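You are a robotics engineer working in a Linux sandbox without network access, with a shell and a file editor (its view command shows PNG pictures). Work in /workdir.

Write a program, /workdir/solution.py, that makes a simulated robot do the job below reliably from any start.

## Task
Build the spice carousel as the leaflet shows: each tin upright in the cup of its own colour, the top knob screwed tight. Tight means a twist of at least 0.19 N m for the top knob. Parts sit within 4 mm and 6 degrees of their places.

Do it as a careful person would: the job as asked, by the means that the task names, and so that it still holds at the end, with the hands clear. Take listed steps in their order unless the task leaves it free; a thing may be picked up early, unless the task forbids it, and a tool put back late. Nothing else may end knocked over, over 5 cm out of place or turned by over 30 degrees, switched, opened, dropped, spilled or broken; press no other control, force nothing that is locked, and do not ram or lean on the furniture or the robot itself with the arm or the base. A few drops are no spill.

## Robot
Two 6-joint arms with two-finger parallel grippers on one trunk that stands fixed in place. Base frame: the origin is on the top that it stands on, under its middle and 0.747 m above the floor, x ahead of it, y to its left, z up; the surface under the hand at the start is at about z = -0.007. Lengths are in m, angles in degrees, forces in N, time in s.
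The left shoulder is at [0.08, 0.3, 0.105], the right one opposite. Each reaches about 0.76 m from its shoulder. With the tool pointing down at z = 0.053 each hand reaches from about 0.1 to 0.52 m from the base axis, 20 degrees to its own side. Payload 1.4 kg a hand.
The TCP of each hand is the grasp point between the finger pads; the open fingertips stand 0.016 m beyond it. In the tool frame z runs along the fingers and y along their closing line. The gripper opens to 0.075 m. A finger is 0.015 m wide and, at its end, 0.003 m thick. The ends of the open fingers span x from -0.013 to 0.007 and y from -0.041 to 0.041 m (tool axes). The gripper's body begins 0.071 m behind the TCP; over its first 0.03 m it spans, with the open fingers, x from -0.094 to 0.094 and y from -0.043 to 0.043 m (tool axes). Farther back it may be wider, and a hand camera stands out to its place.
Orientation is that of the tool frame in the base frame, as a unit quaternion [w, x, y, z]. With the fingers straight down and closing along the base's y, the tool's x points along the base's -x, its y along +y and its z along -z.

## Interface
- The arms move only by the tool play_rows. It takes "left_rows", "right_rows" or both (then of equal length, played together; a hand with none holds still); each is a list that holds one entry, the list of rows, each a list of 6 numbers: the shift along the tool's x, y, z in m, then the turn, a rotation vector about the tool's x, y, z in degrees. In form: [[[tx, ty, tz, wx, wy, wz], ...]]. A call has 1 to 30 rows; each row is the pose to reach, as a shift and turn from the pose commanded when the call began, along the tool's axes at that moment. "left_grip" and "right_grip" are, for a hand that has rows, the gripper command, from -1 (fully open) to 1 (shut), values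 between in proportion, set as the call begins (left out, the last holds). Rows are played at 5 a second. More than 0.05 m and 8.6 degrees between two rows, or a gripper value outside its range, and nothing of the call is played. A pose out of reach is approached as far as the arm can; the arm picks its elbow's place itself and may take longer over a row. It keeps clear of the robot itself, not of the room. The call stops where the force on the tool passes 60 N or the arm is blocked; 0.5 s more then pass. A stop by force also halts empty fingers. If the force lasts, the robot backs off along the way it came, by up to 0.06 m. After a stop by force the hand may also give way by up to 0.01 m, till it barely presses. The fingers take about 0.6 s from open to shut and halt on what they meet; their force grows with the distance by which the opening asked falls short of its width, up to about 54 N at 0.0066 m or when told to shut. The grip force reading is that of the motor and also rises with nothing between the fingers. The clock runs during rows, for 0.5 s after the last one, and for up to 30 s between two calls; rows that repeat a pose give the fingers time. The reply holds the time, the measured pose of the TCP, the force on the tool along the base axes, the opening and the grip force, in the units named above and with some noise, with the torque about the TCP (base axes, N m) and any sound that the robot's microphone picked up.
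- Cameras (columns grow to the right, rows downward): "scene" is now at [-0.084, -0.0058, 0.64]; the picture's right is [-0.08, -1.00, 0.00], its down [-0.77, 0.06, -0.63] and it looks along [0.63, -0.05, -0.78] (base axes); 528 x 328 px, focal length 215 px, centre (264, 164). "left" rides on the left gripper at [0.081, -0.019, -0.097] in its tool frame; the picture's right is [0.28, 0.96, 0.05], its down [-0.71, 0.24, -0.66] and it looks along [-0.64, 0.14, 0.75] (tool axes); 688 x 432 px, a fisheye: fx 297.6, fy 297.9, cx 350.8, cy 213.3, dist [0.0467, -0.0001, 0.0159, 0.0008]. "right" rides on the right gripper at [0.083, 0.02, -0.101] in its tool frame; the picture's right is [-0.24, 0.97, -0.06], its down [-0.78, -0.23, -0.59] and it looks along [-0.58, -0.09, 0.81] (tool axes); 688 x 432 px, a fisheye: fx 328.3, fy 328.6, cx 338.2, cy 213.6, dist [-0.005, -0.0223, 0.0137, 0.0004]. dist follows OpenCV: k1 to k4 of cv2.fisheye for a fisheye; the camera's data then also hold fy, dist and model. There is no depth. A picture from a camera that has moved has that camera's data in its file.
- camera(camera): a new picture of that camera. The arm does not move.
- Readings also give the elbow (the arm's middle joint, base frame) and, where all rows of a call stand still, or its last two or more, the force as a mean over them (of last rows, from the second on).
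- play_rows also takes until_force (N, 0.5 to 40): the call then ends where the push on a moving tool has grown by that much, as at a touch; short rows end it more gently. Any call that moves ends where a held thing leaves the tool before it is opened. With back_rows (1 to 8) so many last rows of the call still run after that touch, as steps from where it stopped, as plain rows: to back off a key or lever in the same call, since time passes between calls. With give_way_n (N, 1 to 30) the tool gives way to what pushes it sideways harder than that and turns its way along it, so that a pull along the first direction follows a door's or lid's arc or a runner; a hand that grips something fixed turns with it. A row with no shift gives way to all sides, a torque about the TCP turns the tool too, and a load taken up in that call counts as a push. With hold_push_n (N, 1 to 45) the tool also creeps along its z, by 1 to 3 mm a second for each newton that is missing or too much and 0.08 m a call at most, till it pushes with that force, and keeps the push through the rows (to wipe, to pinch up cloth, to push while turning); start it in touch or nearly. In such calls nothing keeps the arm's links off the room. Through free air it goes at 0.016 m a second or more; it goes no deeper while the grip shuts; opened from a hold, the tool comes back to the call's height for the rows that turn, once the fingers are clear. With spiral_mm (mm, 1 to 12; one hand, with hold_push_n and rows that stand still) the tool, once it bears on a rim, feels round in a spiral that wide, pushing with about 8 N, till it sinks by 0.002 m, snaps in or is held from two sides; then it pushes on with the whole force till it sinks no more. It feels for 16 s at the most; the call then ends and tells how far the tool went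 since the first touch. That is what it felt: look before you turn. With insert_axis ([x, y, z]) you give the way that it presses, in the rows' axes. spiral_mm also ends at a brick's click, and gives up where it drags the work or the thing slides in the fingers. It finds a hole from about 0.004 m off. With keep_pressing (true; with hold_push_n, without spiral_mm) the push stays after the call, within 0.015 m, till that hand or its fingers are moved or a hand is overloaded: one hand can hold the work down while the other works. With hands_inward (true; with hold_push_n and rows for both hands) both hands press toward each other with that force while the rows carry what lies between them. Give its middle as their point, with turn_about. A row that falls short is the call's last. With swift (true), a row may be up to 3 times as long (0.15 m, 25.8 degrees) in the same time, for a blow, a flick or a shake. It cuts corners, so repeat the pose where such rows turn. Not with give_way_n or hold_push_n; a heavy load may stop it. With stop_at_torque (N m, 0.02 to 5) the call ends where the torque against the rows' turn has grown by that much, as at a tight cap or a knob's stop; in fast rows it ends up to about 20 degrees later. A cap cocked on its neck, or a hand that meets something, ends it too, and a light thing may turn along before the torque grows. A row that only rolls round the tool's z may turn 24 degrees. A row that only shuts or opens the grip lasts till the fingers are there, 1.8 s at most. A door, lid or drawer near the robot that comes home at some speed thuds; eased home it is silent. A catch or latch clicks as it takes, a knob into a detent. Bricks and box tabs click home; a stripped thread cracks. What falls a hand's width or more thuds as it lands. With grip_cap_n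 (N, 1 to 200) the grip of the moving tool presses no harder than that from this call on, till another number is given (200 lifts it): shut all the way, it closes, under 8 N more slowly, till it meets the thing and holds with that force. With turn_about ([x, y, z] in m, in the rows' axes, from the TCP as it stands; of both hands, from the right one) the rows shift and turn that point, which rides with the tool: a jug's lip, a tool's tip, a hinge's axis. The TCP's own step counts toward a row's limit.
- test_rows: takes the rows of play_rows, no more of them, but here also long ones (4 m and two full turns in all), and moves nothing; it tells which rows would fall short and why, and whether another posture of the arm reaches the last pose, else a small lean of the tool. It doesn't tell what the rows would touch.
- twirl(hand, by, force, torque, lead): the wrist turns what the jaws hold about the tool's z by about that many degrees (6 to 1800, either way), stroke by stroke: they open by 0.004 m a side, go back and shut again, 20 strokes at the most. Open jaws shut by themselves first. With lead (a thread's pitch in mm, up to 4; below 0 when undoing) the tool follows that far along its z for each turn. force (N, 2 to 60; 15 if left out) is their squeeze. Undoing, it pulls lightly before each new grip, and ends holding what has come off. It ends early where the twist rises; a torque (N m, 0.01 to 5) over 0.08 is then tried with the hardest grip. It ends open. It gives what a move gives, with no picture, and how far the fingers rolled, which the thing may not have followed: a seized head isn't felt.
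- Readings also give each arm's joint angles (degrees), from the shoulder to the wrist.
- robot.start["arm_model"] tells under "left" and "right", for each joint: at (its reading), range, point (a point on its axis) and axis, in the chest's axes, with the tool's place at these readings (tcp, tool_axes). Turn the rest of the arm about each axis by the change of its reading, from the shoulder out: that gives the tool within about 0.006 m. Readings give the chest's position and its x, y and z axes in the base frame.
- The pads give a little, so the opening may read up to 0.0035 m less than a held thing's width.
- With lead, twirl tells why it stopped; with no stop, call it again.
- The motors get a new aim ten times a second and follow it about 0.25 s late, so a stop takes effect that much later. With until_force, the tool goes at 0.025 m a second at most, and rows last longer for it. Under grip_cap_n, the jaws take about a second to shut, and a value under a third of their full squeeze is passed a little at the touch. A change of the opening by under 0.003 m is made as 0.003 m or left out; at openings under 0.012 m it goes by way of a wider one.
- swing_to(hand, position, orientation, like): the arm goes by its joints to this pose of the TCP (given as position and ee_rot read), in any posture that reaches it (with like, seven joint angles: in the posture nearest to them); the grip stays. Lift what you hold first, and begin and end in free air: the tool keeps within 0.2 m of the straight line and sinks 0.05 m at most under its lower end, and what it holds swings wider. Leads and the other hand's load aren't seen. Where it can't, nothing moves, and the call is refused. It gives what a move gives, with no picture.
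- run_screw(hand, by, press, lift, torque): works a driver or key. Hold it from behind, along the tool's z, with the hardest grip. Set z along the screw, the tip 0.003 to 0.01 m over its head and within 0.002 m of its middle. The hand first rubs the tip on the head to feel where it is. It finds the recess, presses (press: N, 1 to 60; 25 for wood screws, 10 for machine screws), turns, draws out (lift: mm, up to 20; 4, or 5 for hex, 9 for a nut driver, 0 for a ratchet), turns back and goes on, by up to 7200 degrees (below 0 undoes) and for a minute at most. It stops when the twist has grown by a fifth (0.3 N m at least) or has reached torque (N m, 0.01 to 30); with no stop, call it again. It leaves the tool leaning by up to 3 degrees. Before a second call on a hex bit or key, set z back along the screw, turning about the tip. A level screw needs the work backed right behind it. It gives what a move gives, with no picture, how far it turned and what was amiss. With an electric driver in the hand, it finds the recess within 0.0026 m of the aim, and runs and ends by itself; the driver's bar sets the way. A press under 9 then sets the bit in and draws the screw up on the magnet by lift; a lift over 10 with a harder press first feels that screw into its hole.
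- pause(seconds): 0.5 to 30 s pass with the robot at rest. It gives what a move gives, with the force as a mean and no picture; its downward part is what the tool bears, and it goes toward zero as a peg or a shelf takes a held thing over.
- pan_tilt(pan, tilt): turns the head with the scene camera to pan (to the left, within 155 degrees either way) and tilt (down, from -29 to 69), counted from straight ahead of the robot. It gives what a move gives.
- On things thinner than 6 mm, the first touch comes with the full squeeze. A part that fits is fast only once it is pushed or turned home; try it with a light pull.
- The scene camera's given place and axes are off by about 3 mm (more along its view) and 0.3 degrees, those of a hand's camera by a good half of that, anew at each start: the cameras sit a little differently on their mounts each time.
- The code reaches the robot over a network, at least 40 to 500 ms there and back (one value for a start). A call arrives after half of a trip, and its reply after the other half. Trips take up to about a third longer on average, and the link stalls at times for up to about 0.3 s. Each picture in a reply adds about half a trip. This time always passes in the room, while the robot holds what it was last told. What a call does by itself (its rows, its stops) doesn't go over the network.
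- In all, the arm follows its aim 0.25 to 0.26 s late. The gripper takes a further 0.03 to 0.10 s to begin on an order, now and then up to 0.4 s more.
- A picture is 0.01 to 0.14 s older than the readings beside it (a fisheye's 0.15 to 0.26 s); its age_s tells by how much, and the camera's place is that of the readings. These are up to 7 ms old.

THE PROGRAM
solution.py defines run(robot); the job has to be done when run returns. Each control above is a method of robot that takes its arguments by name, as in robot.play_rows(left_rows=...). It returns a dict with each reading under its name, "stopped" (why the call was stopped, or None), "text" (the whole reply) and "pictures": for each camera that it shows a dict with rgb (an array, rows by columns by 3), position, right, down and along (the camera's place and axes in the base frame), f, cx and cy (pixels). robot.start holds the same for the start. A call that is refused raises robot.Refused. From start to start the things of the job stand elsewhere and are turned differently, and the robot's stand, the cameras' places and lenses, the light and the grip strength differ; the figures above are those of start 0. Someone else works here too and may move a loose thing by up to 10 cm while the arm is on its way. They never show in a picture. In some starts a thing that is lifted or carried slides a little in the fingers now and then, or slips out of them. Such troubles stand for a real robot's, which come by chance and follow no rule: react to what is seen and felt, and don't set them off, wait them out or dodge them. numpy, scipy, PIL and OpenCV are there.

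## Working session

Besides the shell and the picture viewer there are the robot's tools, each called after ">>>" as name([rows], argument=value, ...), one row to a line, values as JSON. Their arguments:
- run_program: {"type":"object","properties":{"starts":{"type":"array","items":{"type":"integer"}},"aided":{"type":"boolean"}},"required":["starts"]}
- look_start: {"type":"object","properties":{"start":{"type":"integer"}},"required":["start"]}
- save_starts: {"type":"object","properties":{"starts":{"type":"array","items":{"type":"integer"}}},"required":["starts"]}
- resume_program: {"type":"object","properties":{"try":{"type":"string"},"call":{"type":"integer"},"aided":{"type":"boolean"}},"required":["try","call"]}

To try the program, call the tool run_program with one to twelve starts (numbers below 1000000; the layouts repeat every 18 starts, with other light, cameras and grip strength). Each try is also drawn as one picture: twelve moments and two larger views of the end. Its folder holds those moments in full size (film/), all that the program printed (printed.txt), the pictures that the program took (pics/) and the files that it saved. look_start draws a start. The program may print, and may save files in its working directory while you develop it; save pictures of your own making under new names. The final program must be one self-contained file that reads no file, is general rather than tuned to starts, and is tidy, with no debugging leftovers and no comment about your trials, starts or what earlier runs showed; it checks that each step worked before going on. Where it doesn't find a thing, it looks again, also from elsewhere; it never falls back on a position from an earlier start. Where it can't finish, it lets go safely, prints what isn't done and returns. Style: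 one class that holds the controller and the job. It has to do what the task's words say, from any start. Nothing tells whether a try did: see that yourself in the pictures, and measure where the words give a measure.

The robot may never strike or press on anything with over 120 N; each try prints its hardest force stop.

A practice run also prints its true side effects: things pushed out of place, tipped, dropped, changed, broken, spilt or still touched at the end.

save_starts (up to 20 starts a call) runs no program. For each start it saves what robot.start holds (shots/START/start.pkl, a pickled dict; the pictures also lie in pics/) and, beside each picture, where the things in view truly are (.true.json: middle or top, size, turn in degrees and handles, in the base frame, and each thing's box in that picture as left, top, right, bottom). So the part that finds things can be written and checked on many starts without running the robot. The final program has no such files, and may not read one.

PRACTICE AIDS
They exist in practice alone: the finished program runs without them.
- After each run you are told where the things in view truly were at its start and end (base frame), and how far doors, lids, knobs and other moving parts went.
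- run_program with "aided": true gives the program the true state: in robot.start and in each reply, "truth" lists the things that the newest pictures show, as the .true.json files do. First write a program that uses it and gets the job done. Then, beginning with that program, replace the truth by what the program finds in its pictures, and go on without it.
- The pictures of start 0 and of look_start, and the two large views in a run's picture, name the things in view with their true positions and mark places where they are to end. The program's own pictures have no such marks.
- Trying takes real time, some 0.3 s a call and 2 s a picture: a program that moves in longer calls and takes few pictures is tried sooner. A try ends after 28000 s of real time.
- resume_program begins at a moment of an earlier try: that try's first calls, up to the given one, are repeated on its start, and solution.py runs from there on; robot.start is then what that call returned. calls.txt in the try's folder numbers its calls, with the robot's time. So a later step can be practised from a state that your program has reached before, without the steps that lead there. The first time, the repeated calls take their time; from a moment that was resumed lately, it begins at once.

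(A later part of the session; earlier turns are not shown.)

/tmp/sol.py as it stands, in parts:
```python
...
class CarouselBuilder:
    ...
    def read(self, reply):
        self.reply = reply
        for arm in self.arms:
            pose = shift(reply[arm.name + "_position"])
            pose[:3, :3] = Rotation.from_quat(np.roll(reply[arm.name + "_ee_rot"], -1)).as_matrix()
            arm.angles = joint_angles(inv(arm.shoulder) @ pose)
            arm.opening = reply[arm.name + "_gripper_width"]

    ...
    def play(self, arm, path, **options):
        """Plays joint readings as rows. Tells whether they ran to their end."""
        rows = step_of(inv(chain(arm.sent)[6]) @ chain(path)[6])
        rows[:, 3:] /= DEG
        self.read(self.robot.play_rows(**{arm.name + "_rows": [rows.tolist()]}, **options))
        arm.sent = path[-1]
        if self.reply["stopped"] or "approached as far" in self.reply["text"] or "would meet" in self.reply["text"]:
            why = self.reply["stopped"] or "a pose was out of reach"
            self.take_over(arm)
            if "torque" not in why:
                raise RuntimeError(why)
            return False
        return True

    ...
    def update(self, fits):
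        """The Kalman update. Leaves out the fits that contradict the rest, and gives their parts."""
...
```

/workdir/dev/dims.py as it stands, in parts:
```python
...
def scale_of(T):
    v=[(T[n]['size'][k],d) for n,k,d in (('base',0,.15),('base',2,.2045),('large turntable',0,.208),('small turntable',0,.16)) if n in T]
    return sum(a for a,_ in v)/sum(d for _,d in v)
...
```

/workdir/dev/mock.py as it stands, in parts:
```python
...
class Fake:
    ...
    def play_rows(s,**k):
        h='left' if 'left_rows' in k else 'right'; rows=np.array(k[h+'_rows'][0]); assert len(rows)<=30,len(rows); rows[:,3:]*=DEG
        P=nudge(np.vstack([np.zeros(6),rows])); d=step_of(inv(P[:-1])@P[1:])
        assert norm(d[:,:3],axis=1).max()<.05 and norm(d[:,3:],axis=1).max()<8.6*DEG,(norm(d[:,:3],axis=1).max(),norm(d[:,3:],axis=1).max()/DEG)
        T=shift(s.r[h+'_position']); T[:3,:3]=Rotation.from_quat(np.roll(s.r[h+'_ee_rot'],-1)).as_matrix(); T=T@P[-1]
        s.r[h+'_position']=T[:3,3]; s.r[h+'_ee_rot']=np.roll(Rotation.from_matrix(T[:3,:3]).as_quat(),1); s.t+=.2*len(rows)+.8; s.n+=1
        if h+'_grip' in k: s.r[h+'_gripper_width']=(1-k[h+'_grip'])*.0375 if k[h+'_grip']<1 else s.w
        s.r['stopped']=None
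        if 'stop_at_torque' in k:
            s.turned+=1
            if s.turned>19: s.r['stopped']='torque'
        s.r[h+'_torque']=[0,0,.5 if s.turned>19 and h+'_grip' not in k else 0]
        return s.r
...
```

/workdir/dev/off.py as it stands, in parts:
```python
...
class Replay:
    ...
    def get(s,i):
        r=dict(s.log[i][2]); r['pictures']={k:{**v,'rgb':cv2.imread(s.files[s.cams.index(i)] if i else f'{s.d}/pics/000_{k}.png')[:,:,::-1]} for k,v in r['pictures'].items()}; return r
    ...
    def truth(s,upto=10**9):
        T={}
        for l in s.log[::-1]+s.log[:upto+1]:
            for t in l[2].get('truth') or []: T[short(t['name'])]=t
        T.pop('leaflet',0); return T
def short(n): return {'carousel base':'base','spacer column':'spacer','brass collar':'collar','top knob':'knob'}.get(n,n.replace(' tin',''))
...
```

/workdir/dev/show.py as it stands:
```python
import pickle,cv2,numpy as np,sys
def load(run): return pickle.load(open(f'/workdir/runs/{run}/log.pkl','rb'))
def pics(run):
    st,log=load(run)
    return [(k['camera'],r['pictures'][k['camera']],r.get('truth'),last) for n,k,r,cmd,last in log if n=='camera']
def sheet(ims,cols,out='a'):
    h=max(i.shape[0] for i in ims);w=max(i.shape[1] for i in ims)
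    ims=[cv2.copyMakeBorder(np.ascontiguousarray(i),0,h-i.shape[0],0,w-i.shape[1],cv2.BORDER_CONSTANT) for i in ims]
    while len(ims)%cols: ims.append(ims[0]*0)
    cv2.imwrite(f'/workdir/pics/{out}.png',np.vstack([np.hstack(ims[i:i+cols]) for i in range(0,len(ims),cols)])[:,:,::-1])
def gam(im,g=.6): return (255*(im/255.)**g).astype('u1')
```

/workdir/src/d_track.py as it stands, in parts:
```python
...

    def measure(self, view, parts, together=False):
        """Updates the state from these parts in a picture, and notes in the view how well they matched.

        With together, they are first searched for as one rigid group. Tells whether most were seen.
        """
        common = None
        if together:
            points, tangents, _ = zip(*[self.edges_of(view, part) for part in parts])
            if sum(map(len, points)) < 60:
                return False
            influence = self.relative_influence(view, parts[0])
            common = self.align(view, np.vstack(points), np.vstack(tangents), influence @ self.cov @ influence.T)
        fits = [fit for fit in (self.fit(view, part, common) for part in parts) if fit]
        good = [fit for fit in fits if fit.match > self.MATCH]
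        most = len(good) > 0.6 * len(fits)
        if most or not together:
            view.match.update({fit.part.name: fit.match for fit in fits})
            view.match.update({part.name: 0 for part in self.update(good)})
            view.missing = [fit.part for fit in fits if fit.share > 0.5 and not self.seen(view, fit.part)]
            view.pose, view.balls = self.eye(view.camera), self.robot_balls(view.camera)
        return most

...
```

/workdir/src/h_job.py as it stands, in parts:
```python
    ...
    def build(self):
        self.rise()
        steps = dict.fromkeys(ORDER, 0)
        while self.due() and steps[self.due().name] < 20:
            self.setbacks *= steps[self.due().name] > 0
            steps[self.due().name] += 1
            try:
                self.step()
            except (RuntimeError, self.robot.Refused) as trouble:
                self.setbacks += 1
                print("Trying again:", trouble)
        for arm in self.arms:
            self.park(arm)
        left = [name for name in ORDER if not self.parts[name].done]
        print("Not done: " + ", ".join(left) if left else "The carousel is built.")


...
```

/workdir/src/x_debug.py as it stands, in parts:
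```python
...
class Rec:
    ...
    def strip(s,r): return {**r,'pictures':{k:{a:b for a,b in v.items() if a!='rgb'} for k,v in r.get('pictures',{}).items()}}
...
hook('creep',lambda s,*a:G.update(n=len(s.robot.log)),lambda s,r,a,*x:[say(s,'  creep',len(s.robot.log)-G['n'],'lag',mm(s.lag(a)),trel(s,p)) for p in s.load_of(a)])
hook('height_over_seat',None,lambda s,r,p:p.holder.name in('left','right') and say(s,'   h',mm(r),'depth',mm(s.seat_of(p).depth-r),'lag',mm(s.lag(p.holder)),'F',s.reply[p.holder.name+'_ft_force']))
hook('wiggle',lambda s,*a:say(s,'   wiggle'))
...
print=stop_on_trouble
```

>>> run_program(starts=[54,56,57,58,59,61,64,67], aided=true)

```text
start 54: the program ran to its end; ended at 143 s after 79 calls; force stops 0; side effects: none; picture: runs/024_start54/film.png
truly, at the start (base frame, m): carousel base middle [0.385, 0.194, 0.095], turned -108.0 degrees; ball race middle [0.099, 0.143, -0.001], turned -8.0 degrees; paprika tin middle [0.22, -0.112, 0.021], turned 116.0 degrees; turmeric tin middle [0.138, 0.063, 0.021], turned 134.0 degrees; oregano tin middle [0.288, -0.291, 0.021], turned -60.0 degrees; cinnamon tin middle [0.465, 0.016, 0.021], turned 67.0 degrees; poppy tin middle [0.38, -0.016, 0.021], turned 176.0 degrees; garlic tin middle [0.333, -0.195, 0.021], turned 26.0 degrees; large turntable middle [0.411, 0.57, 0.011], turned 119.0 degrees; cumin tin middle [0.48, 0.106, 0.021], turned 108.0 degrees; sumac tin middle [0.459, -0.138, 0.021], turned -69.0 degrees; pepper tin middle [0.227, 0.146, 0.021], turned 146.0 degrees; ginger tin middle [0.325, 0.079, 0.021], turned 144.0 degrees; small turntable middle [0.478, 0.339, 0.021], turned -92.0 degrees; spacer column middle [0.295, -0.071, 0.021], turned 151.0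 degrees; brass collar middle [0.346, -0.096, -0.001], turned 178.0 degrees
truly, at the end (base frame, m): carousel base middle [0.385, 0.194, 0.095], turned -108.0 degrees; ball race middle [0.099, 0.143, -0.001], turned -8.0 degrees; paprika tin middle [0.22, -0.112, 0.021], turned 116.0 degrees; turmeric tin middle [0.138, 0.063, 0.021], turned 134.0 degrees; oregano tin middle [0.288, -0.291, 0.021], turned -60.0 degrees; cinnamon tin middle [0.465, 0.016, 0.021], turned 67.0 degrees; poppy tin middle [0.38, -0.016, 0.021], turned 176.0 degrees; garlic tin middle [0.333, -0.195, 0.021], turned 26.0 degrees; large turntable middle [0.411, 0.57, 0.011], turned 119.0 degrees; cumin tin middle [0.48, 0.106, 0.021], turned 108.0 degrees; sumac tin middle [0.459, -0.138, 0.021], turned -69.0 degrees; pepper tin middle [0.227, 0.146, 0.021], turned 146.0 degrees; ginger tin middle [0.325, 0.079, 0.021], turned 144.0 degrees; small turntable middle [0.478, 0.339, 0.021], turned -92.0 degrees; spacer column middle [0.295, -0.071, 0.021], turned 151.0 degrees; brass collar middle [0.346, -0.096, -0.001], turned 178.0 degrees

start 56: the program ran to its end; ended at 91 s after 43 calls; force stops 0; side effects: none; picture: runs/024_start56/film.png
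truly, at the start (base frame, m): carousel base middle [0.326, 0.165, 0.096], turned -75.0 degrees; paprika tin middle [0.389, -0.085, 0.02], turned 47.0 degrees; turmeric tin middle [0.396, 0.051, 0.02], turned 82.0 degrees; oregano tin middle [0.313, 0.002, 0.02], turned 18.0 degrees; cinnamon tin middle [0.306, -0.358, 0.02], turned -129.0 degrees; poppy tin middle [0.222, -0.049, 0.02], turned -39.0 degrees; garlic tin middle [0.555, -0.15, 0.02], turned 161.0 degrees; large turntable middle [0.303, 0.607, 0.011], turned -172.0 degrees; cumin tin middle [0.111, 0.01, 0.02], turned -36.0 degrees; sumac tin middle [0.25, -0.117, 0.02], turned 59.0 degrees; pepper tin middle [0.11, -0.151, 0.02], turned 19.0 degrees; ginger tin middle [0.474, -0.262, 0.02], turned -118.0 degrees; small turntable middle [0.405, 0.362, 0.021], turned -77.0 degrees; spacer column middle [0.457, -0.192, 0.021], turned -61.0 degrees; brass collar middle [0.464, -0.07, -0.001], turned -91.0 degrees; top knob middle [0.356, -0.169, 0.01], turned -63.0 degrees
truly, at the end (base frame, m): carousel base middle [0.326, 0.165, 0.096], turned -75.0 degrees; paprika tin middle [0.389, -0.085, 0.02], turned 47.0 degrees; turmeric tin middle [0.396, 0.051, 0.02], turned 82.0 degrees; oregano tin middle [0.313, 0.002, 0.02], turned 18.0 degrees; cinnamon tin middle [0.306, -0.358, 0.02], turned -129.0 degrees; poppy tin middle [0.222, -0.049, 0.02], turned -39.0 degrees; garlic tin middle [0.555, -0.15, 0.02], turned 161.0 degrees; large turntable middle [0.303, 0.607, 0.011], turned -172.0 degrees; cumin tin middle [0.111, 0.01, 0.02], turned -36.0 degrees; sumac tin middle [0.25, -0.117, 0.02], turned 59.0 degrees; pepper tin middle [0.11, -0.151, 0.02], turned 19.0 degrees; ginger tin middle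 [0.474, -0.262, 0.02], turned -118.0 degrees; small turntable middle [0.405, 0.362, 0.021], turned -77.0 degrees; spacer column middle [0.457, -0.192, 0.021], turned -61.0 degrees; brass collar middle [0.464, -0.07, -0.001], turned -91.0 degrees; top knob middle [0.356, -0.169, 0.01], turned -63.0 degrees

start 57: the program ran to its end; ended at 259 s after 110 calls; force stops 0; side effects: wj spice race is still touched; picture: runs/024_start57/film.png
truly, at the start (base frame, m): carousel base middle [0.227, 0.171, 0.093], turned -30.0 degrees; ball race middle [0.359, 0.007, 0.002], turned -15.0 degrees; paprika tin middle [0.532, -0.203, 0.022], turned -21.0 degrees; turmeric tin middle [0.489, -0.279, 0.022], turned -132.0 degrees; oregano tin middle [0.367, 0.067, 0.022], turned -75.0 degrees; cinnamon tin middle [0.455, 0.003, 0.022], turned 67.0 degrees; poppy tin middle [0.4, -0.175, 0.022], turned 127.0 degrees; garlic tin middle [0.164, -0.453, 0.022], turned -42.0 degrees; large turntable middle [0.274, 0.438, 0.013], turned -114.0 degrees; cumin tin middle [0.366, -0.281, 0.022], turned 57.0 degrees; sumac tin middle [0.144, 0.011, 0.022], turned 52.0 degrees; pepper tin middle [0.208, -0.253, 0.022], turned 95.0 degrees; ginger tin middle [0.434, -0.108, 0.022], turned -7.0 degrees; small turntable middle [0.417, 0.222, 0.023], turned -84.0 degrees; spacer column middle [0.486, -0.099, 0.023], turned -87.0 degrees; brass collar middle [0.21, -0.168, 0.002], turned 163.0 degrees
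truly, at the end (base frame, m): carousel base middle [0.173, 0.142, 0.093], turned -30.0 degrees; ball race middle [0.172, 0.142, 0.223], turned 33.0 degrees; paprika tin middle [0.532, -0.203, 0.022], turned -21.0 degrees; turmeric tin middle [0.489, -0.279, 0.022], turned -132.0 degrees; oregano tin middle [0.367, 0.067, 0.022], turned -75.0 degrees; cinnamon tin middle [0.455, 0.003, 0.022], turned 67.0 degrees; poppy tin middle [0.4, -0.175, 0.022], turned 127.0 degrees; garlic tin middle [0.164, -0.453, 0.022], turned -42.0 degrees; large turntable middle [0.274, 0.438, 0.013], turned -114.0 degrees; cumin tin middle [0.366, -0.281, 0.022], turned 57.0 degrees; sumac tin middle [0.144, 0.011, 0.022], turned 52.0 degrees; pepper tin middle [0.208, -0.253, 0.022], turned 95.0 degrees; ginger tin middle [0.434, -0.108, 0.022], turned -7.0 degrees; small turntable middle [0.417, 0.222, 0.023], turned -84.0 degrees; spacer column middle [0.486, -0.099, 0.023], turned -87.0 degrees; brass collar middle [0.21, -0.168, 0.002], turned 163.0 degrees

start 58: the program ran to its end; ended at 333 s after 139 calls; force stops 0; side effects: wj spice race is still touched; picture: runs/024_start58/film.png
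truly, at the start (base frame, m): carousel base middle [0.305, 0.115, 0.096], turned -90.0 degrees; ball race middle [0.191, 0.282, 0.004], turned 55.0 degrees; paprika tin middle [0.201, -0.359, 0.024], turned 139.0 degrees; turmeric tin middle [0.424, -0.133, 0.024], turned -13.0 degrees; oregano tin middle [0.149, 0.005, 0.024], turned -15.0 degrees; cinnamon tin middle [0.326, -0.005, 0.024], turned 77.0 degrees; poppy tin middle [0.339, -0.239, 0.024], turned 109.0 degrees; garlic tin middle [0.426, 0.013, 0.024], turned 44.0 degrees; large turntable middle [0.241, 0.54, 0.015], turned 79.0 degrees; cumin tin middle [0.471, -0.199, 0.024], turned -45.0 degrees; sumac tin middle [0.18, 0.1, 0.024], turned 63.0 degrees; pepper tin middle [0.489, -0.055, 0.024], turned -10.0 degrees; ginger tin middle [0.25, -0.067, 0.024], turned -168.0 degrees; small turntable middle [0.425, 0.281, 0.025], turned -77.0 degrees; spacer column middle [0.237, -0.179, 0.025], turned 25.0 degrees; brass collar middle [0.429, 0.158, 0.004], turned -48.0 degrees
truly, at the end (base frame, m): carousel base middle [0.3, 0.104, 0.096], turned -89.0 degrees; ball race middle [0.3, 0.104, 0.171], turned 93.0 degrees; paprika tin middle [0.201, -0.359, 0.024], turned 139.0 degrees; turmeric tin middle [0.424, -0.133, 0.024], turned -13.0 degrees; oregano tin middle [0.149, 0.005, 0.024], turned -15.0 degrees; cinnamon tin middle [0.326, -0.005, 0.024], turned 77.0 degrees; poppy tin middle [0.339, -0.239, 0.024], turned 109.0 degrees; garlic tin middle [0.426, 0.013, 0.024], turned 44.0 degrees; large turntable middle [0.241, 0.54, 0.015], turned 79.0 degrees; cumin tin middle [0.471, -0.199, 0.024], turned -45.0 degrees; sumac tin middle [0.18, 0.1, 0.024], turned 63.0 degrees; pepper tin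 middle [0.489, -0.055, 0.024], turned -10.0 degrees; ginger tin middle [0.25, -0.067, 0.024], turned -168.0 degrees; small turntable middle [0.425, 0.281, 0.025], turned -77.0 degrees; spacer column middle [0.237, -0.179, 0.025], turned 25.0 degrees; brass collar middle [0.429, 0.158, 0.004], turned -48.0 degrees

start 59: the program ran to its end; ended at 1359 s after 708 calls; force stops 0; side effects: the hand isn't clear of wj spice knob; picture: runs/024_start59/film.png
truly, at the start (base frame, m): carousel base middle [0.177, 0.093, 0.095], turned 135.0 degrees; ball race middle [0.482, 0.056, 0.0], turned -156.0 degrees; paprika tin middle [0.38, -0.253, 0.021], turned 10.0 degrees; turmeric tin middle [0.182, -0.471, 0.021], turned -47.0 degrees; oregano tin middle [0.37, -0.163, 0.021], turned 121.0 degrees; cinnamon tin middle [0.291, -0.15, 0.021], turned -83.0 degrees; poppy tin middle [0.276, -0.223, 0.021], turned 53.0 degrees; garlic tin middle [0.176, -0.075, 0.021], turned 95.0 degrees; large turntable middle [0.362, 0.428, 0.012], turned -166.0 degrees; cumin tin middle [0.549, -0.266, 0.021], turned 136.0 degrees; sumac tin middle [0.416, -0.395, 0.021], turned -142.0 degrees; pepper tin middle [0.467, -0.116, 0.021], turned 129.0 degrees; ginger tin middle [0.159, -0.23, 0.021], turned 25.0 degrees; small turntable middle [0.438, 0.183, 0.022], turned -98.0 degrees; spacer column middle [0.322, -0.09, 0.022], turned 92.0 degrees; brass collar middle [0.312, -0.002, 0.0], turned 18.0 degrees
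truly, at the end (base frame, m): carousel base middle [0.177, 0.093, 0.095], turned 135.0 degrees; paprika tin middle [0.134, 0.153, 0.057], turned 94.0 degrees; turmeric tin middle [0.103, 0.087, 0.057], turned 98.0 degrees; oregano tin middle [0.145, 0.026, 0.057], turned 166.0 degrees; cinnamon tin middle [0.219, 0.032, 0.057], turned -78.0 degrees; poppy tin middle [0.251, 0.098, 0.057], turned 118.0 degrees; garlic tin middle [0.208, 0.16, 0.057], turned 148.0 degrees; large turntable middle [0.177, 0.093, 0.041], turned 95.0 degrees; cumin tin middle [0.178, 0.042, 0.148], turned -179.0 degrees; sumac tin middle [0.228, 0.094, 0.148], turned -98.0 degrees; pepper tin middle [0.177, 0.144, 0.148], turned -176.0 degrees; ginger tin middle [0.127, 0.091, 0.148], turned 65.0 degrees; small turntable middle [0.177, 0.093, 0.143], turned -134.0 degrees; brass collar middle [0.177, 0.093, 0.176], turned 77.0 degrees; top knob middle [0.177, 0.093, 0.204], turned -103.0 degrees

start 61: the program ran to its end; ended at 244 s after 107 calls; force stops 0; side effects: none; picture: runs/024_start61/film.png
truly, at the start (base frame, m): carousel base middle [0.234, 0.164, 0.108], turned 4.0 degrees; ball race middle [0.458, 0.27, 0.006], turned -95.0 degrees; paprika tin middle [0.264, -0.043, 0.029], turned 151.0 degrees; turmeric tin middle [0.504, -0.093, 0.029], turned -115.0 degrees; oregano tin middle [0.207, -0.15, 0.029], turned 58.0 degrees; cinnamon tin middle [0.378, 0.232, 0.029], turned 27.0 degrees; poppy tin middle [0.342, -0.023, 0.029], turned -151.0 degrees; garlic tin middle [0.453, 0.066, 0.029], turned 102.0 degrees; large turntable middle [0.231, 0.672, 0.019], turned -150.0 degrees; cumin tin middle [0.161, -0.026, 0.029], turned 96.0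 degrees; sumac tin middle [0.418, -0.151, 0.029], turned 73.0 degrees; pepper tin middle [0.278, 0.346, 0.029], turned 165.0 degrees; ginger tin middle [0.319, 0.074, 0.029], turned -36.0 degrees; small turntable middle [0.398, 0.42, 0.029], turned -89.0 degrees; spacer column middle [0.289, -0.152, 0.029], turned -49.0 degrees; brass collar middle [0.355, 0.185, 0.006], turned 77.0 degrees
truly, at the end (base frame, m): carousel base middle [0.234, 0.164, 0.108], turned 4.0 degrees; ball race middle [0.455, 0.211, 0.006], turned -93.0 degrees; paprika tin middle [0.264, -0.043, 0.029], turned 151.0 degrees; turmeric tin middle [0.504, -0.093, 0.029], turned -115.0 degrees; oregano tin middle [0.207, -0.15, 0.029], turned 58.0 degrees; cinnamon tin middle [0.378, 0.232, 0.029], turned 27.0 degrees; poppy tin middle [0.342, -0.023, 0.029], turned -151.0 degrees; garlic tin middle [0.453, 0.066, 0.029], turned 102.0 degrees; large turntable middle [0.231, 0.672, 0.019], turned -150.0 degrees; cumin tin middle [0.161, -0.026, 0.029], turned 96.0 degrees; sumac tin middle [0.418, -0.151, 0.029], turned 73.0 degrees; pepper tin middle [0.278, 0.346, 0.029], turned 165.0 degrees; ginger tin middle [0.319, 0.074, 0.029], turned -36.0 degrees; small turntable middle [0.398, 0.42, 0.029], turned -89.0 degrees; spacer column middle [0.289, -0.152, 0.029], turned -49.0 degrees; brass collar middle [0.355, 0.185, 0.006], turned 77.0 degrees

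start 64: the program ran to its end; ended at 351 s after 145 calls; force stops 0; side effects: none; picture: runs/024_start64/film.png
truly, at the start (base frame, m): carousel base middle [0.17, 0.018, 0.096], turned -122.0 degrees; ball race middle [0.51, -0.114, -0.002], turned 57.0 degrees; paprika tin middle [0.525, -0.416, 0.02], turned -88.0 degrees; turmeric tin middle [0.275, -0.515, 0.02], turned 124.0 degrees; oregano tin middle [0.133, -0.186, 0.02], turned 110.0 degrees; cinnamon tin middle [0.373, -0.327, 0.02], turned -178.0 degrees; poppy tin middle [0.402, -0.454, 0.02], turned -10.0 degrees; garlic tin middle [0.085, -0.563, 0.02], turned 149.0 degrees; large turntable middle [0.248, 0.304, 0.01], turned 85.0 degrees; cumin tin middle [0.287, -0.292, 0.02], turned -170.0 degrees; sumac tin middle [0.144, -0.387, 0.02], turned 22.0 degrees; pepper tin middle [0.51, -0.197, 0.02], turned 40.0 degrees; ginger tin middle [0.457, -0.267, 0.02], turned -135.0 degrees; small turntable middle [0.448, 0.014, 0.021], turned -95.0 degrees; spacer column middle [0.28, -0.178, 0.021], turned 15.0 degrees; brass collar middle [0.337, -0.206, -0.002], turned -147.0 degrees
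truly, at the end (base frame, m): carousel base middle [0.171, 0.022, 0.096], turned -120.0 degrees; ball race middle [0.171, 0.022, 0.092], turned -179.0 degrees; paprika tin middle [0.525, -0.416, 0.02], turned -88.0 degrees; turmeric tin middle [0.275, -0.515, 0.02], turned 124.0 degrees; oregano tin middle [0.133, -0.186, 0.02], turned 110.0 degrees; cinnamon tin middle [0.373, -0.327, 0.02], turned -178.0 degrees; poppy tin middle [0.402, -0.454, 0.02], turned -10.0 degrees; garlic tin middle [0.085, -0.563, 0.02], turned 149.0 degrees; large turntable middle [0.248, 0.304, 0.01], turned 85.0 degrees; cumin tin middle [0.287, -0.292, 0.02], turned -170.0 degrees; sumac tin middle [0.144, -0.387, 0.02], turned 22.0 degrees; pepper tin middle [0.51, -0.197, 0.02], turned 40.0 degrees; ginger tin middle [0.457, -0.267, 0.02], turned -135.0 degrees; small turntable middle [0.448, 0.014, 0.021], turned -95.0 degrees; spacer column middle [0.28, -0.178, 0.021], turned 15.0 degrees; brass collar middle [0.337, -0.206, -0.002], turned -147.0 degrees

start 67: the program ran to its end; ended at 243 s after 110 calls; force stops 1, the hardest at 81 N; side effects: wj spice race is still touched; picture: runs/024_start67/film.png
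truly, at the start (base frame, m): carousel base middle [0.336, 0.189, 0.089], turned -111.0 degrees; ball race middle [0.219, 0.283, 0.0], turned 0.0 degrees; paprika tin middle [0.153, -0.266, 0.02], turned 151.0 degrees; turmeric tin middle [0.351, -0.1, 0.02], turned 97.0 degrees; oregano tin middle [0.44, -0.034, 0.02], turned 84.0 degrees; cinnamon tin middle [0.235, 0.387, 0.02], turned -7.0 degrees; poppy tin middle [0.27, 0.023, 0.02], turned 117.0 degrees; garlic tin middle [0.427, 0.032, 0.02], turned 58.0 degrees; large turntable middle [0.478, 0.529, 0.011], turned 70.0 degrees; cumin tin middle [0.358, 0.01, 0.02], turned -110.0 degrees; sumac tin middle [0.428, -0.115, 0.02], turned -167.0 degrees; pepper tin middle [0.492, 0.141, 0.02], turned 74.0 degrees; ginger tin middle [0.209, 0.144, 0.02], turned 36.0 degrees; small turntable middle [0.459, 0.319, 0.021], turned -106.0 degrees; spacer column middle [0.176, -0.023, 0.021], turned 30.0 degrees; brass collar middle [0.493, 0.22, 0.0], turned -65.0 degrees
truly, at the end (base frame, m): carousel base middle [0.143, 0.08, 0.089], turned 162.0 degrees; ball race middle [0.143, 0.08, 0.17], turned -147.0 degrees; paprika tin middle [0.153, -0.266, 0.02], turned 151.0 degrees; turmeric tin middle [0.351, -0.1, 0.02], turned 97.0 degrees; oregano tin middle [0.44, -0.034, 0.02], turned 84.0 degrees; cinnamon tin middle [0.235, 0.387, 0.02], turned -7.0 degrees; poppy tin middle [0.27, 0.023, 0.02], turned 117.0 degrees; garlic tin middle [0.427, 0.032, 0.02], turned 58.0 degrees; large turntable middle [0.478, 0.529, 0.011], turned 70.0 degrees; cumin tin middle [0.358, 0.01, 0.02], turned -110.0 degrees; sumac tin middle [0.428, -0.115, 0.02], turned -167.0 degrees; pepper tin middle [0.492, 0.141, 0.02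], turned 74.0 degrees; ginger tin middle [0.087, 0.151, 0.02], turned -34.0 degrees; small turntable middle [0.459, 0.319, 0.021], turned -106.0 degrees; spacer column middle [0.176, -0.023, 0.021], turned 30.0 degrees; brass collar middle [0.493, 0.22, 0.0], turned -65.0 degrees
```

```bash
cd /workdir; cat > dev/lg.py <<'EOF'
# lg.py run [from] [to] : compact log
import sys,re
for run in sys.argv[1].split('+'):
  a=int(sys.argv[2]) if len(sys.argv)>2 else 0; b=int(sys.argv[3]) if len(sys.argv)>3 else 1e9; n=0; o='=== '+run
  for l in open('/workdir/runs/%s/out.txt'%run.replace('_','_start')):
    l=re.sub(r'\s+',' ',l).strip(); m=re.match(r'((?:-?[\d.]+ )*?)(\d+) (\d+) ([A-Za-z].*)',l)
    pre=''
    if m: pre,n,l=m[1],int(m[2]),m[4]
    if not a<=n<=b: continue
    w=l.split(' ')
    if len(pre)>12: o+=' T['+pre+']'
    if w[0] in('STEP','held','base'): continue
    if w[0]=='wiggle': o+='~'
    elif w[0]=='h': o+=' d'+w[3][1:-1].split('.')[0]
    elif w[0]=='creep': o+=' c'+w[1]+(l[l.index('TRUE')+4:].replace('.0','') if 'TRUE' in l else '')
    elif w[0]=='spot': o+=' s'+re.search(r'(-?\d\.\d\d) (#\d+)',l)[0].replace(' ','').replace('0.','.')+(' '+l[l.index('off'):] if 'off' in l and 'knob' not in l else '')
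    elif w[0]=='inspect': o+=' insp'+w[1][0].upper()
    elif w[0]=='together': o+=' tg(%s %s %s)'%(w[1][0],w[2],w[-2][0])
    elif w[0]=='pick': o+='\n%d %s'%(n,l)
    elif w[0]=='insert': o+=' | %d ins%s'%(n,l[l.index('('):])
    else: o+=' <%d %s>'%(n,l.replace('Trying again: ','')[:150])
  print(o)
EOF
python dev/lg.py 024_54+024_56+024_57+024_58+024_61+024_64+024_67+024_59
```

```text
=== 024_54 inspR tg(r paprika T) inspR inspR inspL tg(l paprika T) inspL inspL inspL
51 pick left ball race (98 146 12)(-50 32 0) s.88#21 <56 a pose was out of reach>
58 pick left ball race (98 147 12)(-50 32 0) s.86#23 <63 a pose was out of reach>
65 pick left ball race (98 147 12)(-50 32 0) s.82#25 <70 a pose was out of reach>
72 pick left ball race (98 147 12)(-50 32 0) s.85#27 <77 a pose was out of reach> <77 END real 92 sim 143 cpu 9>
=== 024_56 inspR tg(r paprika T) inspR inspR inspL tg(l paprika T) inspL inspL <43 no hand can reach the ball race> <43 no hand can reach the ball race> <43 no hand can reach the ball race> <43 no hand can reach the ball race> <43 END real 59 sim 91 cpu 7>
=== 024_57 inspR tg(r paprika T) inspR inspR inspL tg(l paprika T) inspL inspL tg(s base F) <41 glance: moved; unknown []> <41 something has been moved> inspL
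49 pick left ball race (355 4 12)(-100 38 0) tg(l ball F) s-1.00#20 <54 the ball race is not where it was>
63 pick left ball race (355 4 12)(-90 32 0) s.83#25 s.70#26 | 75 ins(170 137 29)(-40 32 -0) s.82#28 c6(-1 0)t0 d8 d10~ d12~ d12~ d12~ d12~ d12~ d12 <93 the ball race catches on its way down> | 94 ins(171 138 29)(-40 32 0) s.84#30 c3(0 0)t0 d9 d12~ d12~ d12~ d12~ d12~ d12~ d12 <109 the ball race catches on its way down> <109 END real 200 sim 259 cpu 11>
=== 024_58 inspR tg(r paprika T) inspR inspR inspL tg(l paprika T) inspL inspL inspR
54 pick right ball race (190 285 12)(70 44 0) s.90#21 tg(r ball F) s.06#22 <61 the ball race is not where it was> tg(s collar F)
71 pick right ball race (165 228 12)(40 38 0) s.93#27 s.88#28 | 84 ins(304 118 30)(60 38 0) s.65#30 c3(2 0)t1 d9 d10~ d10~ d10~ d10~ d11~ d10~ d11 <99 the ball race catches on its way down> | 100 ins(305 119 30)(50 38 -0) s.63#32 c6(1 0)t1 d10 d10~ d10~ d10~ d10~ d10~ d10~ d10 <118 the ball race catches on its way down> | 119 ins(304 119 30)(80 39 -0) s.89#34 c3(0 0)t0 d9 d12~ d15~ d16~ d19 d20~ d23~ d25~ d26~ d27~ d27~ d27 <138 the ball race catches on its way down> <138 END real 257 sim 333 cpu 10>
=== 024_61 inspR tg(r paprika T) inspR inspR inspL tg(l paprika T) inspL inspL inspL
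51 pick left ball race (454 268 12)(10 38 0) s.79#21 tg(l ball F) s-1.00#22 <58 the ball race is not where it was>
67 pick left ball race (452 209 12)(-20 38 0) tg(l ball F) s-1.00#27 <73 the ball race is not where it was>
82 pick left ball race (452 209 12)(-10 32 0) s.84#32 tg(l ball F) s-1.00#33 <90 the ball race is not where it was>
99 pick left ball race (452 209 12)(-20 38 0) s.86#38 tg(l ball F) s-1.00#39 <107 the ball race is not where it was> <107 END real 149 sim 243 cpu 12>
=== 024_64 inspR tg(r paprika T) inspR inspR inspL tg(l paprika T) inspL inspL inspR inspL inspL inspL inspL inspL inspR inspR
74 pick right ball race (513 -107 12)(-10 44 0) s.77#31 s.67#32 <81 !! STOP stopped in row 6 (right hand): the held thing left the tool; the commanded pose is now the measured one> <81 stopped in row 6 (right hand): the held thing left the tool; the commanded pose is now the measured one> | 86 ins(173 22 29)(70 44 0) <86 the ball race is not in the hand>
96 pick right ball race (507 -110 12)(-20 38 0) s.74#37 s.69#38 | 109 ins(175 21 28)(110 38 -0) s.85#40 c5(-1 1)t0 d9 d11~ d11~ d19 d19~ d28 d29~ d52 d52 <131 lean (174 20 168)(110 54 0) (0.0)> d54~ d84 d86~ d112~ d113~ d114~ d114~ d116~ tg(r ball F) s.28#41 off(0.0 0.0 0.0)0.0 <143 the ball race can't be seen in its place> <145 no hand can reach the ball race> <145 END real 270 sim 351 cpu 17>
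=== 024_67 inspR tg(r paprika T) inspR inspR inspL tg(l paprika T) inspL inspL inspL
51 pick left ball race (219 284 12)(40 38 0) s.84#21 s.82#22 | 62 ins(338 191 28)(-20 38 0) s.86#24 c3(1 0)t0 d9 d10~ d10~ d10~ d10~ d10~ d10~ d10 <77 the ball race catches on its way down> | 78 ins(337 191 28)(-20 38 0) s.83#26 c3(1 0)t0 d-0 s.83#27 c2(3 -2)t0 d-0 s.83#28 c2(0 1)t0 d9 d10~ d12~ d14~ d14~ d15~ d15~ d16 <103 the ball race catches on its way down> | 104 ins(338 191 28)(-50 38 -0) tg(s base T) <106 glance: moved; unknown []> <106 something has been moved> <106 set_down left ball race> <106 !! STOP stopped in row 8 (left hand): the force on the tool passed its limit at 81 N (the readings are from after the stop); the commanded pose is now> <106 stopped in row 8 (left hand): the force on the tool passed its limit at 81 N (the readings are from after the stop); the commanded pose is now the mea> <106 END real 208 sim 243 cpu 10>
=== 024_59 inspR tg(r paprika T) inspR inspR inspL tg(l paprika T) inspL inspL inspL
51 pick left ball race (475 61 12)(-30 44 0) s.74#21 s.59#22 | 62 ins(174 97 28)(-60 44 0) s.52#24 c3(0 -1)t0 d9 d21 d31 d50 d50 <77 lean (173 98 162)(-30 54 0) (0.0)> d83 d117 d150 d183 s.70#25 off(-1.5 -1.1 0.0)1.0
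86 pick left large turntable (355 430 25)(20 46 0) s.73#27 s.70#28 | 97 ins(174 97 53)(-60 46 0) s.49#30 c7(1 0)t0 d7 d19 d29 d47 d47 <116 lean (173 96 175)(-80 56 -0) (0.0)> d76~ d78 d107~ d109 d136~ d139 d170 s.53#31 off(1.0 0.1 -0.7)0.3
128 pick right paprika (376 -247 43)(10 22 0) s.77#33 s.71#34 | 142 ins(128 153 76)(100 22 -0) s.77#36 c5(-2.7 0.6)t1 d7 d11 s.80#37 off(0.4 -1.2 0.2)0.9
157 pick right cinnamon (287 -145 43)(30 12 0) s.77#39 s.68#40 | 168 ins(223 42 76)(40 12 -0) s.63#42 c9(-1.3 0.6)t1 d6 d10 s.63#43 off(-0.8 0.5 0.1)0.4
187 pick right turmeric (180 -463 43)(-50 12 0) s.73#45 s.72#46 | 198 ins(102 84 77)(100 12 -0) s.70#48 c3(-1.7 0.1)t2 d7 d11 s.76#49 off(-0.5 -0.7 0.2)0.2
212 pick right poppy (273 -217 43)(20 22 0) s.67#51 s.63#52 | 223 ins(246 109 78)(90 22 0) s.77#54 c3(-0.3 -2.1)t1 d7 d10 s.81#55 off(-0.5 -1.3 0.1)1.6
236 pick right oregano (365 -158 43)(20 30 0) s.71#57 s.65#58 | 247 ins(149 28 78)(70 30 -0) s.58#60 c8(-0.8 -0.7)t2 d5 d11 s.72#61 off(-0.6 -0.2 -0.1)1.3
265 pick left garlic (173 -71 43)(-70 12 0) s.74#63 s.69#64 | 279 ins(198 166 77)(-20 12 -0) s.46#66 c9(0.6 1.2)t1 d4 d5~ d5~ d6~ d5~ d5~ d5~ d6 <300 the garlic catches on its way down> | 301 ins(201 165 86)(-20 12 0) s.61#68 c3(-0.1 0.2)t2 d9 d10 s.65#69 off(-2.0 -0.3 0.8)0.5 inspR
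325 pick right spacer (318 -84 46)(40 46 0) s.83#75 s.81#76 | 336 ins(174 97 111)(70 46 -0) s.80#78 c6(1 0)t2 d-0 s.85#79 c7(1 2)t2 d-0 s.81#80 c8(0 -2)t0 d6 d11~ d19 d28 d46~ d48 d48 <373 lean (173 94 197)(70 46 -0) (0.0)> d66~ d69 d88~ d90 d108~ d112 d131~ d135 s.66#81 off(0.2 0.0 0.4)1.4
386 pick left small turntable (432 186 42)(-20 42 0) s.74#83 s.68#84 | 404 ins(173 97 160)(-60 42 -0) s.52#86 c6(1 0)t1 d0 s.51#87 c2(2 -2)t1 d0 s.51#88 c6(0 2)t1 d6 d12~ d20 d29 d49 d49 <433 lean (172 99 192)(-60 43 0) (0.0)> d55 d56~ d64 d71 d79 s.55#89 off(-0.6 1.4 0.3)0.4
443 pick right cumin (544 -259 43)(30 22 0) s.75#91 s.70#92 | 457 ins(172 47 170)(70 22 -0) s.65#94 c3(-0.4 -2)t1 d8 d12 s.66#95 off(-0.5 -0.4 -0.2)0.1
470 pick right pepper (462 -110 43)(30 30 0) s.70#97 s.65#98 | 481 ins(175 146 167)(80 30 0) s.65#100 c3(-0.6 -1)t1 d8 d10 s.78#101 off(-0.3 -1.1 0.2)2.1
494 pick right sumac (412 -386 43)(-10 30 0) s.77#103 s.68#104 | 505 ins(224 94 169)(30 30 -0) s.55#106 c3(-1 0.6)t3 d7 d8 s.75#107 off(-0.7 0.9 0.1)0.9
518 pick left ginger (157 -224 43)(-80 46 0) s.77#109 s.60#110 | 534 ins(123 97 170)(-30 46 -0) <534 !! HEARD thud> <534 !! STOP stopped in row 7 (left hand): the held thing left the tool; the commanded pose is now the measured one> <534 stopped in row 7 (left hand): the held thing left the tool; the commanded pose is now the measured one> | 536 ins(123 97 170)(-30 46 -0) <536 the ginger is not in the hand>
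546 pick left ginger (139 -241 43)(-90 46 0) s.72#115 s.58#116 | 559 ins(123 97 167)(-40 46 -0) s.58#118 c4(0 0.1)t5 d2 s.53#119 c3(-1 -1)t1 d9 d11 s.73#120 off(-0.7 -0.8 0.0)0.6
579 pick left collar (307 2 12)(-100 34 0) s.85#122 s.85#123 | 590 ins(174 97 185)(-40 34 0) s.84#125 c5(0 0)t0 d8 d11~ d20 d25 s.73#126 off(-0.9 -0.4 0.8)1.2
607 pick right knob (390 -48 25)(40 38 0) s.73#128 s.68#129 | 621 ins(175 97 213)(70 38 0) s.68#131 c5(-1 -1)t2 d5 d7 s.63#132 s.55#133 s.51#134 s.58#135 s.49#136 s.47#137 s.46#138 s.50#139 s.45#140 s.52#141 s.55#142 s.52#143 tg(r knob F) s.40#144 <708 the knob is not on the post> <708 END real 1584 sim 1359 cpu 34>
```

```bash
cd /workdir; cat > dev/tr.py <<'EOF'
# tr.py run part a b : truth of part + readings per call
from off import *
R=Replay(sys.argv[1].replace('_','_start'));T={}
for i,(n,k,r) in enumerate(R.log[:int(sys.argv[4])+1]):
    N={short(t['name']):t for t in r.get('truth') or []};T.update(N)
    if i<int(sys.argv[3]) or n!='play_rows': continue
    h='left' if 'left_rows' in k else 'right';t=N.get(sys.argv[2]);B=T['base']
    print(i,len(k[h+'_rows'][0]),t and ('%d %d %d y%d t%d'%(*np.round(np.array(t['centre'])*1000),t['yaw'],t['tilt'])),'| B %d %d %d y%d t%d'%(*np.round(np.array(B['centre'])*1000),B['yaw'],B['tilt']),'F %.0f %.0f %.0f'%tuple(r[h+'_ft_force']),'M %.0f %.0f %.0f'%tuple(100*np.array(r[h+'_torque'])),'w%.1f'%(r[h+'_gripper_width']*1000))
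EOF
cd dev; python tr.py 024_67 "ball race" 93 106; python tr.py 024_64 "ball race" 118 144
```

```text
94 3 336 189 197 y-57 t1 | B 336 189 89 y-111 t0 F 1 -0 0 M -2 6 0 w42.0
95 3 336 190 193 y-57 t0 | B 336 189 89 y-111 t0 F 1 -1 -1 M 2 1 -3 w42.0
96 6 336 190 180 y-57 t0 | B 336 189 89 y-111 t0 F 0 0 0 M -3 2 0 w42.0
97 4 336 190 179 y-57 t2 | B 336 189 89 y-111 t0 F -1 0 4 M 0 6 0 w42.0
98 18 336 189 176 y-57 t1 | B 336 189 89 y-111 t0 F -1 0 2 M 0 -3 -3 w42.0
99 18 336 189 175 y-57 t1 | B 336 189 89 y-111 t0 F -1 0 0 M -1 -2 -3 w42.0
100 18 336 190 174 y-58 t1 | B 336 189 89 y-111 t0 F 0 0 2 M 2 6 -5 w42.0
101 18 337 189 174 y-58 t1 | B 336 189 89 y-111 t0 F -1 -0 1 M -1 -3 -6 w42.0
102 18 336 189 173 y-57 t1 | B 336 189 89 y-111 t0 F -1 -0 2 M -3 0 -10 w42.0
103 18 337 189 173 y-57 t1 | B 336 189 89 y-111 t0 F -1 2 2 M -2 0 -6 w42.0
104 6 317 198 192 y-57 t8 | B 319 198 108 y-110 t2 F -0 0 -9 M -1 5 0 w42.0
105 8 322 198 192 y-85 t8 | B 322 197 107 y-138 t1 F -0 -0 -10 M 10 2 5 w42.0
118 2 168 19 210 y-169 t0 | B 170 18 96 y-122 t0 F -1 0 -1 M 2 1 -3 w47.9
119 2 169 19 210 y-170 t0 | B 170 18 96 y-122 t0 F 0 -1 -2 M -3 -3 0 w47.9
120 6 170 20 197 y-170 t1 | B 170 18 96 y-122 t0 F 1 1 -1 M 2 1 -3 w47.9
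121 4 170 19 195 y-170 t1 | B 170 18 96 y-122 t0 F 0 -0 1 M -5 5 -3 w47.9
122 18 170 19 195 y-171 t3 | B 170 18 96 y-122 t0 F 0 -2 3 M 3 2 3 w47.7
123 18 170 18 187 y-180 t6 | B 170 18 96 y-122 t0 F -1 -0 -2 M -1 -2 -10 w46.2
124 4 170 18 187 y-179 t6 | B 170 18 96 y-122 t0 F -0 -1 3 M 0 -1 -1 w46.2
125 18 170 18 178 y-180 t4 | B 170 18 96 y-122 t0 F -2 -1 0 M -2 -2 -9 w46.2
126 5 170 18 178 y-179 t3 | B 170 18 96 y-122 t0 F -0 -4 7 M -2 2 -2 w46.2
127 18 170 18 154 y-179 t4 | B 170 18 96 y-122 t0 F -0 0 -1 M 3 -1 -6 w46.2
128 1 170 18 154 y-179 t4 | B 170 18 96 y-122 t0 F -1 1 -2 M 0 -3 -6 w46.4
129 8 170 18 154 y-179 t4 | B 170 18 96 y-122 t0 F -0 1 -4 M 1 2 -4 w46.4
130 3 170 18 154 y-179 t4 | B 170 18 96 y-122 t0 F 1 -1 0 M 4 2 1 w46.4
131 1 170 18 154 y-179 t4 | B 170 18 96 y-122 t0 F -1 1 -3 M -1 -2 -5 w46.2
132 7 171 22 154 y-179 t3 | B 170 21 96 y-121 t0 F 1 -8 9 M -4 11 -7 w46.4
133 18 171 22 123 y-179 t4 | B 171 22 96 y-121 t0 F -2 2 -2 M -2 -2 -10 w46.2
134 7 171 27 123 y-178 t3 | B 171 27 96 y-120 t0 F -0 -7 10 M 2 5 2 w46.4
135 18 171 26 95 y-178 t4 | B 171 26 96 y-121 t0 F -1 2 -1 M 2 1 -2 w46.2
136 18 171 25 95 y-178 t4 | B 171 25 96 y-120 t0 F -3 3 -3 M 6 -4 -6 w46.2
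137 18 171 25 94 y-179 t4 | B 171 25 96 y-120 t0 F -1 3 -2 M 0 0 -2 w46.2
138 18 171 25 94 y-179 t4 | B 171 25 96 y-120 t0 F -1 1 -0 M 1 2 -9 w46.2
139 18 171 25 92 y-179 t4 | B 171 25 96 y-120 t0 F -2 3 -4 M 0 0 -6 w46.2
140 18 171 22 92 y-179 t4 | B 171 22 96 y-120 t0 F -1 -0 -1 M -2 1 -4 w46.2
141 1 171 22 92 y-179 t4 | B 171 22 96 y-120 t0 F -1 1 0 M 1 -4 -2 w59.2
142 6 171 22 92 y-179 t4 | B 171 22 96 y-120 t0 F -0 -0 0 M -2 -1 -3 w59.2
144 4 171 22 92 y-179 t4 | B 171 22 96 y-120 t0 F 0 0 -1 M 0 0 3 w59.2
```

```bash
cd /workdir/dev; python tr.py 024_57 "ball race" 84 94; python tr.py 024_57 "ball race" 101 110;  python tr.py 024_58 "ball race" 92 100; python tr.py 024_58 "ball race" 126 139; python - <<'EOF'
from dims import *
print([(r,round(scale_of(Replay('024_start%d'%r).truth(0)),3)) for r in (54,56,57,58,59,61,64,67)])
EOF
```

```text
84 2 172 142 199 y34 t0 | B 173 142 93 y-30 t0 F 0 1 -1 M 0 1 -4 w43.2
85 2 172 142 199 y34 t0 | B 173 142 93 y-30 t0 F 1 0 -1 M -1 -3 -4 w43.2
86 6 173 140 187 y34 t0 | B 173 142 93 y-30 t0 F -1 0 -1 M 3 0 1 w43.2
87 4 173 141 185 y34 t1 | B 173 142 93 y-30 t0 F -1 0 4 M 8 5 -1 w43.2
88 18 174 141 185 y33 t1 | B 173 142 93 y-30 t0 F -1 2 5 M 2 3 -3 w43.2
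89 18 174 141 185 y33 t1 | B 173 142 93 y-30 t0 F -1 3 4 M 4 4 -6 w43.2
90 18 174 141 185 y33 t0 | B 173 142 93 y-30 t0 F -1 2 2 M -2 4 1 w43.2
91 18 174 141 185 y33 t0 | B 173 142 93 y-30 t0 F -1 2 4 M 1 -1 -1 w43.0
92 18 174 141 185 y33 t1 | B 173 142 93 y-30 t0 F -1 3 5 M 6 2 -2 w43.0
93 18 174 141 185 y32 t0 | B 173 142 93 y-30 t0 F -1 3 6 M 5 3 0 w43.0
94 6 173 141 225 y33 t2 | B 173 142 93 y-30 t0 F 1 1 -1 M -2 2 1 w43.0
101 3 173 142 199 y33 t0 | B 173 142 93 y-30 t0 F 1 -0 -0 M 1 -4 0 w43.0
102 6 173 141 186 y33 t0 | B 173 142 93 y-30 t0 F -1 -0 -0 M 2 1 0 w43.0
103 4 173 141 185 y33 t2 | B 173 142 93 y-30 t0 F -1 2 4 M 5 1 2 w43.0
104 18 173 141 185 y32 t3 | B 173 142 93 y-30 t0 F -0 2 5 M 5 6 -1 w43.0
105 18 174 141 185 y33 t3 | B 173 142 93 y-30 t0 F -2 1 6 M 9 2 5 w43.0
106 18 174 141 185 y32 t2 | B 173 142 93 y-30 t0 F -0 3 3 M -1 4 -4 w43.0
107 18 174 141 185 y33 t3 | B 173 142 93 y-30 t0 F -2 4 6 M 6 2 -1 w43.0
108 18 174 141 185 y33 t2 | B 173 142 93 y-30 t0 F -0 2 3 M 1 1 -1 w43.0
109 18 174 141 185 y32 t2 | B 173 142 93 y-30 t0 F -1 3 4 M 5 -3 -2 w43.0
110 6 172 142 223 y33 t0 | B 173 142 93 y-30 t0 F 0 1 -1 M -3 1 0 w43.0
92 6 307 115 188 y73 t1 | B 305 115 96 y-90 t0 F 1 1 -1 M -1 0 -2 w44.8
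93 4 307 115 188 y73 t2 | B 305 115 96 y-90 t0 F 0 -1 3 M -5 2 1 w44.8
94 18 306 116 188 y73 t2 | B 305 115 96 y-90 t0 F 0 1 2 M -7 5 -5 w44.8
95 18 306 116 188 y73 t2 | B 305 115 96 y-90 t0 F -0 0 3 M -7 1 -3 w44.8
96 18 306 116 188 y73 t2 | B 305 115 96 y-90 t0 F -1 -2 4 M -2 0 -4 w44.8
97 18 306 116 188 y73 t2 | B 305 115 96 y-90 t0 F -1 -2 -0 M -1 -1 -4 w44.8
98 18 306 117 188 y73 t2 | B 305 115 96 y-90 t0 F -1 0 2 M -1 4 -4 w44.8
99 18 306 116 188 y73 t2 | B 305 115 96 y-90 t0 F -1 -2 -1 M -3 -1 -1 w44.8
100 6 305 113 231 y73 t1 | B 305 115 96 y-90 t0 F -1 -2 -2 M -4 0 2 w44.8
126 3 305 115 202 y93 t0 | B 305 115 96 y-90 t0 F 1 1 -0 M 0 0 1 w44.8
127 6 305 115 189 y93 t0 | B 305 115 96 y-90 t0 F 1 2 1 M -4 0 -2 w44.8
128 4 305 115 186 y93 t1 | B 305 115 96 y-90 t0 F -0 0 3 M -1 3 3 w44.8
129 18 306 116 183 y92 t1 | B 305 115 96 y-90 t0 F -2 0 -2 M 4 -1 -2 w44.8
130 18 306 115 181 y92 t1 | B 305 115 96 y-90 t0 F 0 -1 -2 M 0 -3 -8 w44.8
131 18 306 115 178 y92 t0 | B 305 115 96 y-90 t0 F -1 -1 -3 M 4 -1 -12 w44.8
132 4 306 115 178 y92 t1 | B 305 115 96 y-90 t0 F 0 0 4 M -4 0 -6 w44.8
133 18 306 116 175 y92 t1 | B 305 115 96 y-90 t0 F -1 1 -2 M 1 -4 -13 w44.8
134 18 306 116 173 y92 t1 | B 305 115 96 y-90 t0 F -2 -2 -1 M 0 0 -6 w44.8
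135 18 306 115 172 y92 t1 | B 305 115 96 y-90 t0 F -0 1 -2 M 3 -2 -12 w44.8
136 18 305 115 171 y92 t0 | B 305 115 96 y-90 t0 F -1 -1 -2 M 3 2 -8 w44.8
137 18 305 116 171 y92 t0 | B 305 115 96 y-90 t0 F -2 0 -3 M 3 -2 -9 w44.8
138 18 306 115 170 y92 t0 | B 305 115 96 y-90 t0 F 1 2 -0 M -3 -1 -17 w44.8
139 7 300 104 171 y93 t4 | B 300 104 96 y-89 t0 F -0 1 -12 M 7 -8 5 w44.8
[(54, 0.994), (56, 1.013), (57, 0.951), (58, 0.954), (59, 0.994), (61, 1.062), (64, 1.02), (67, 0.927)]
```

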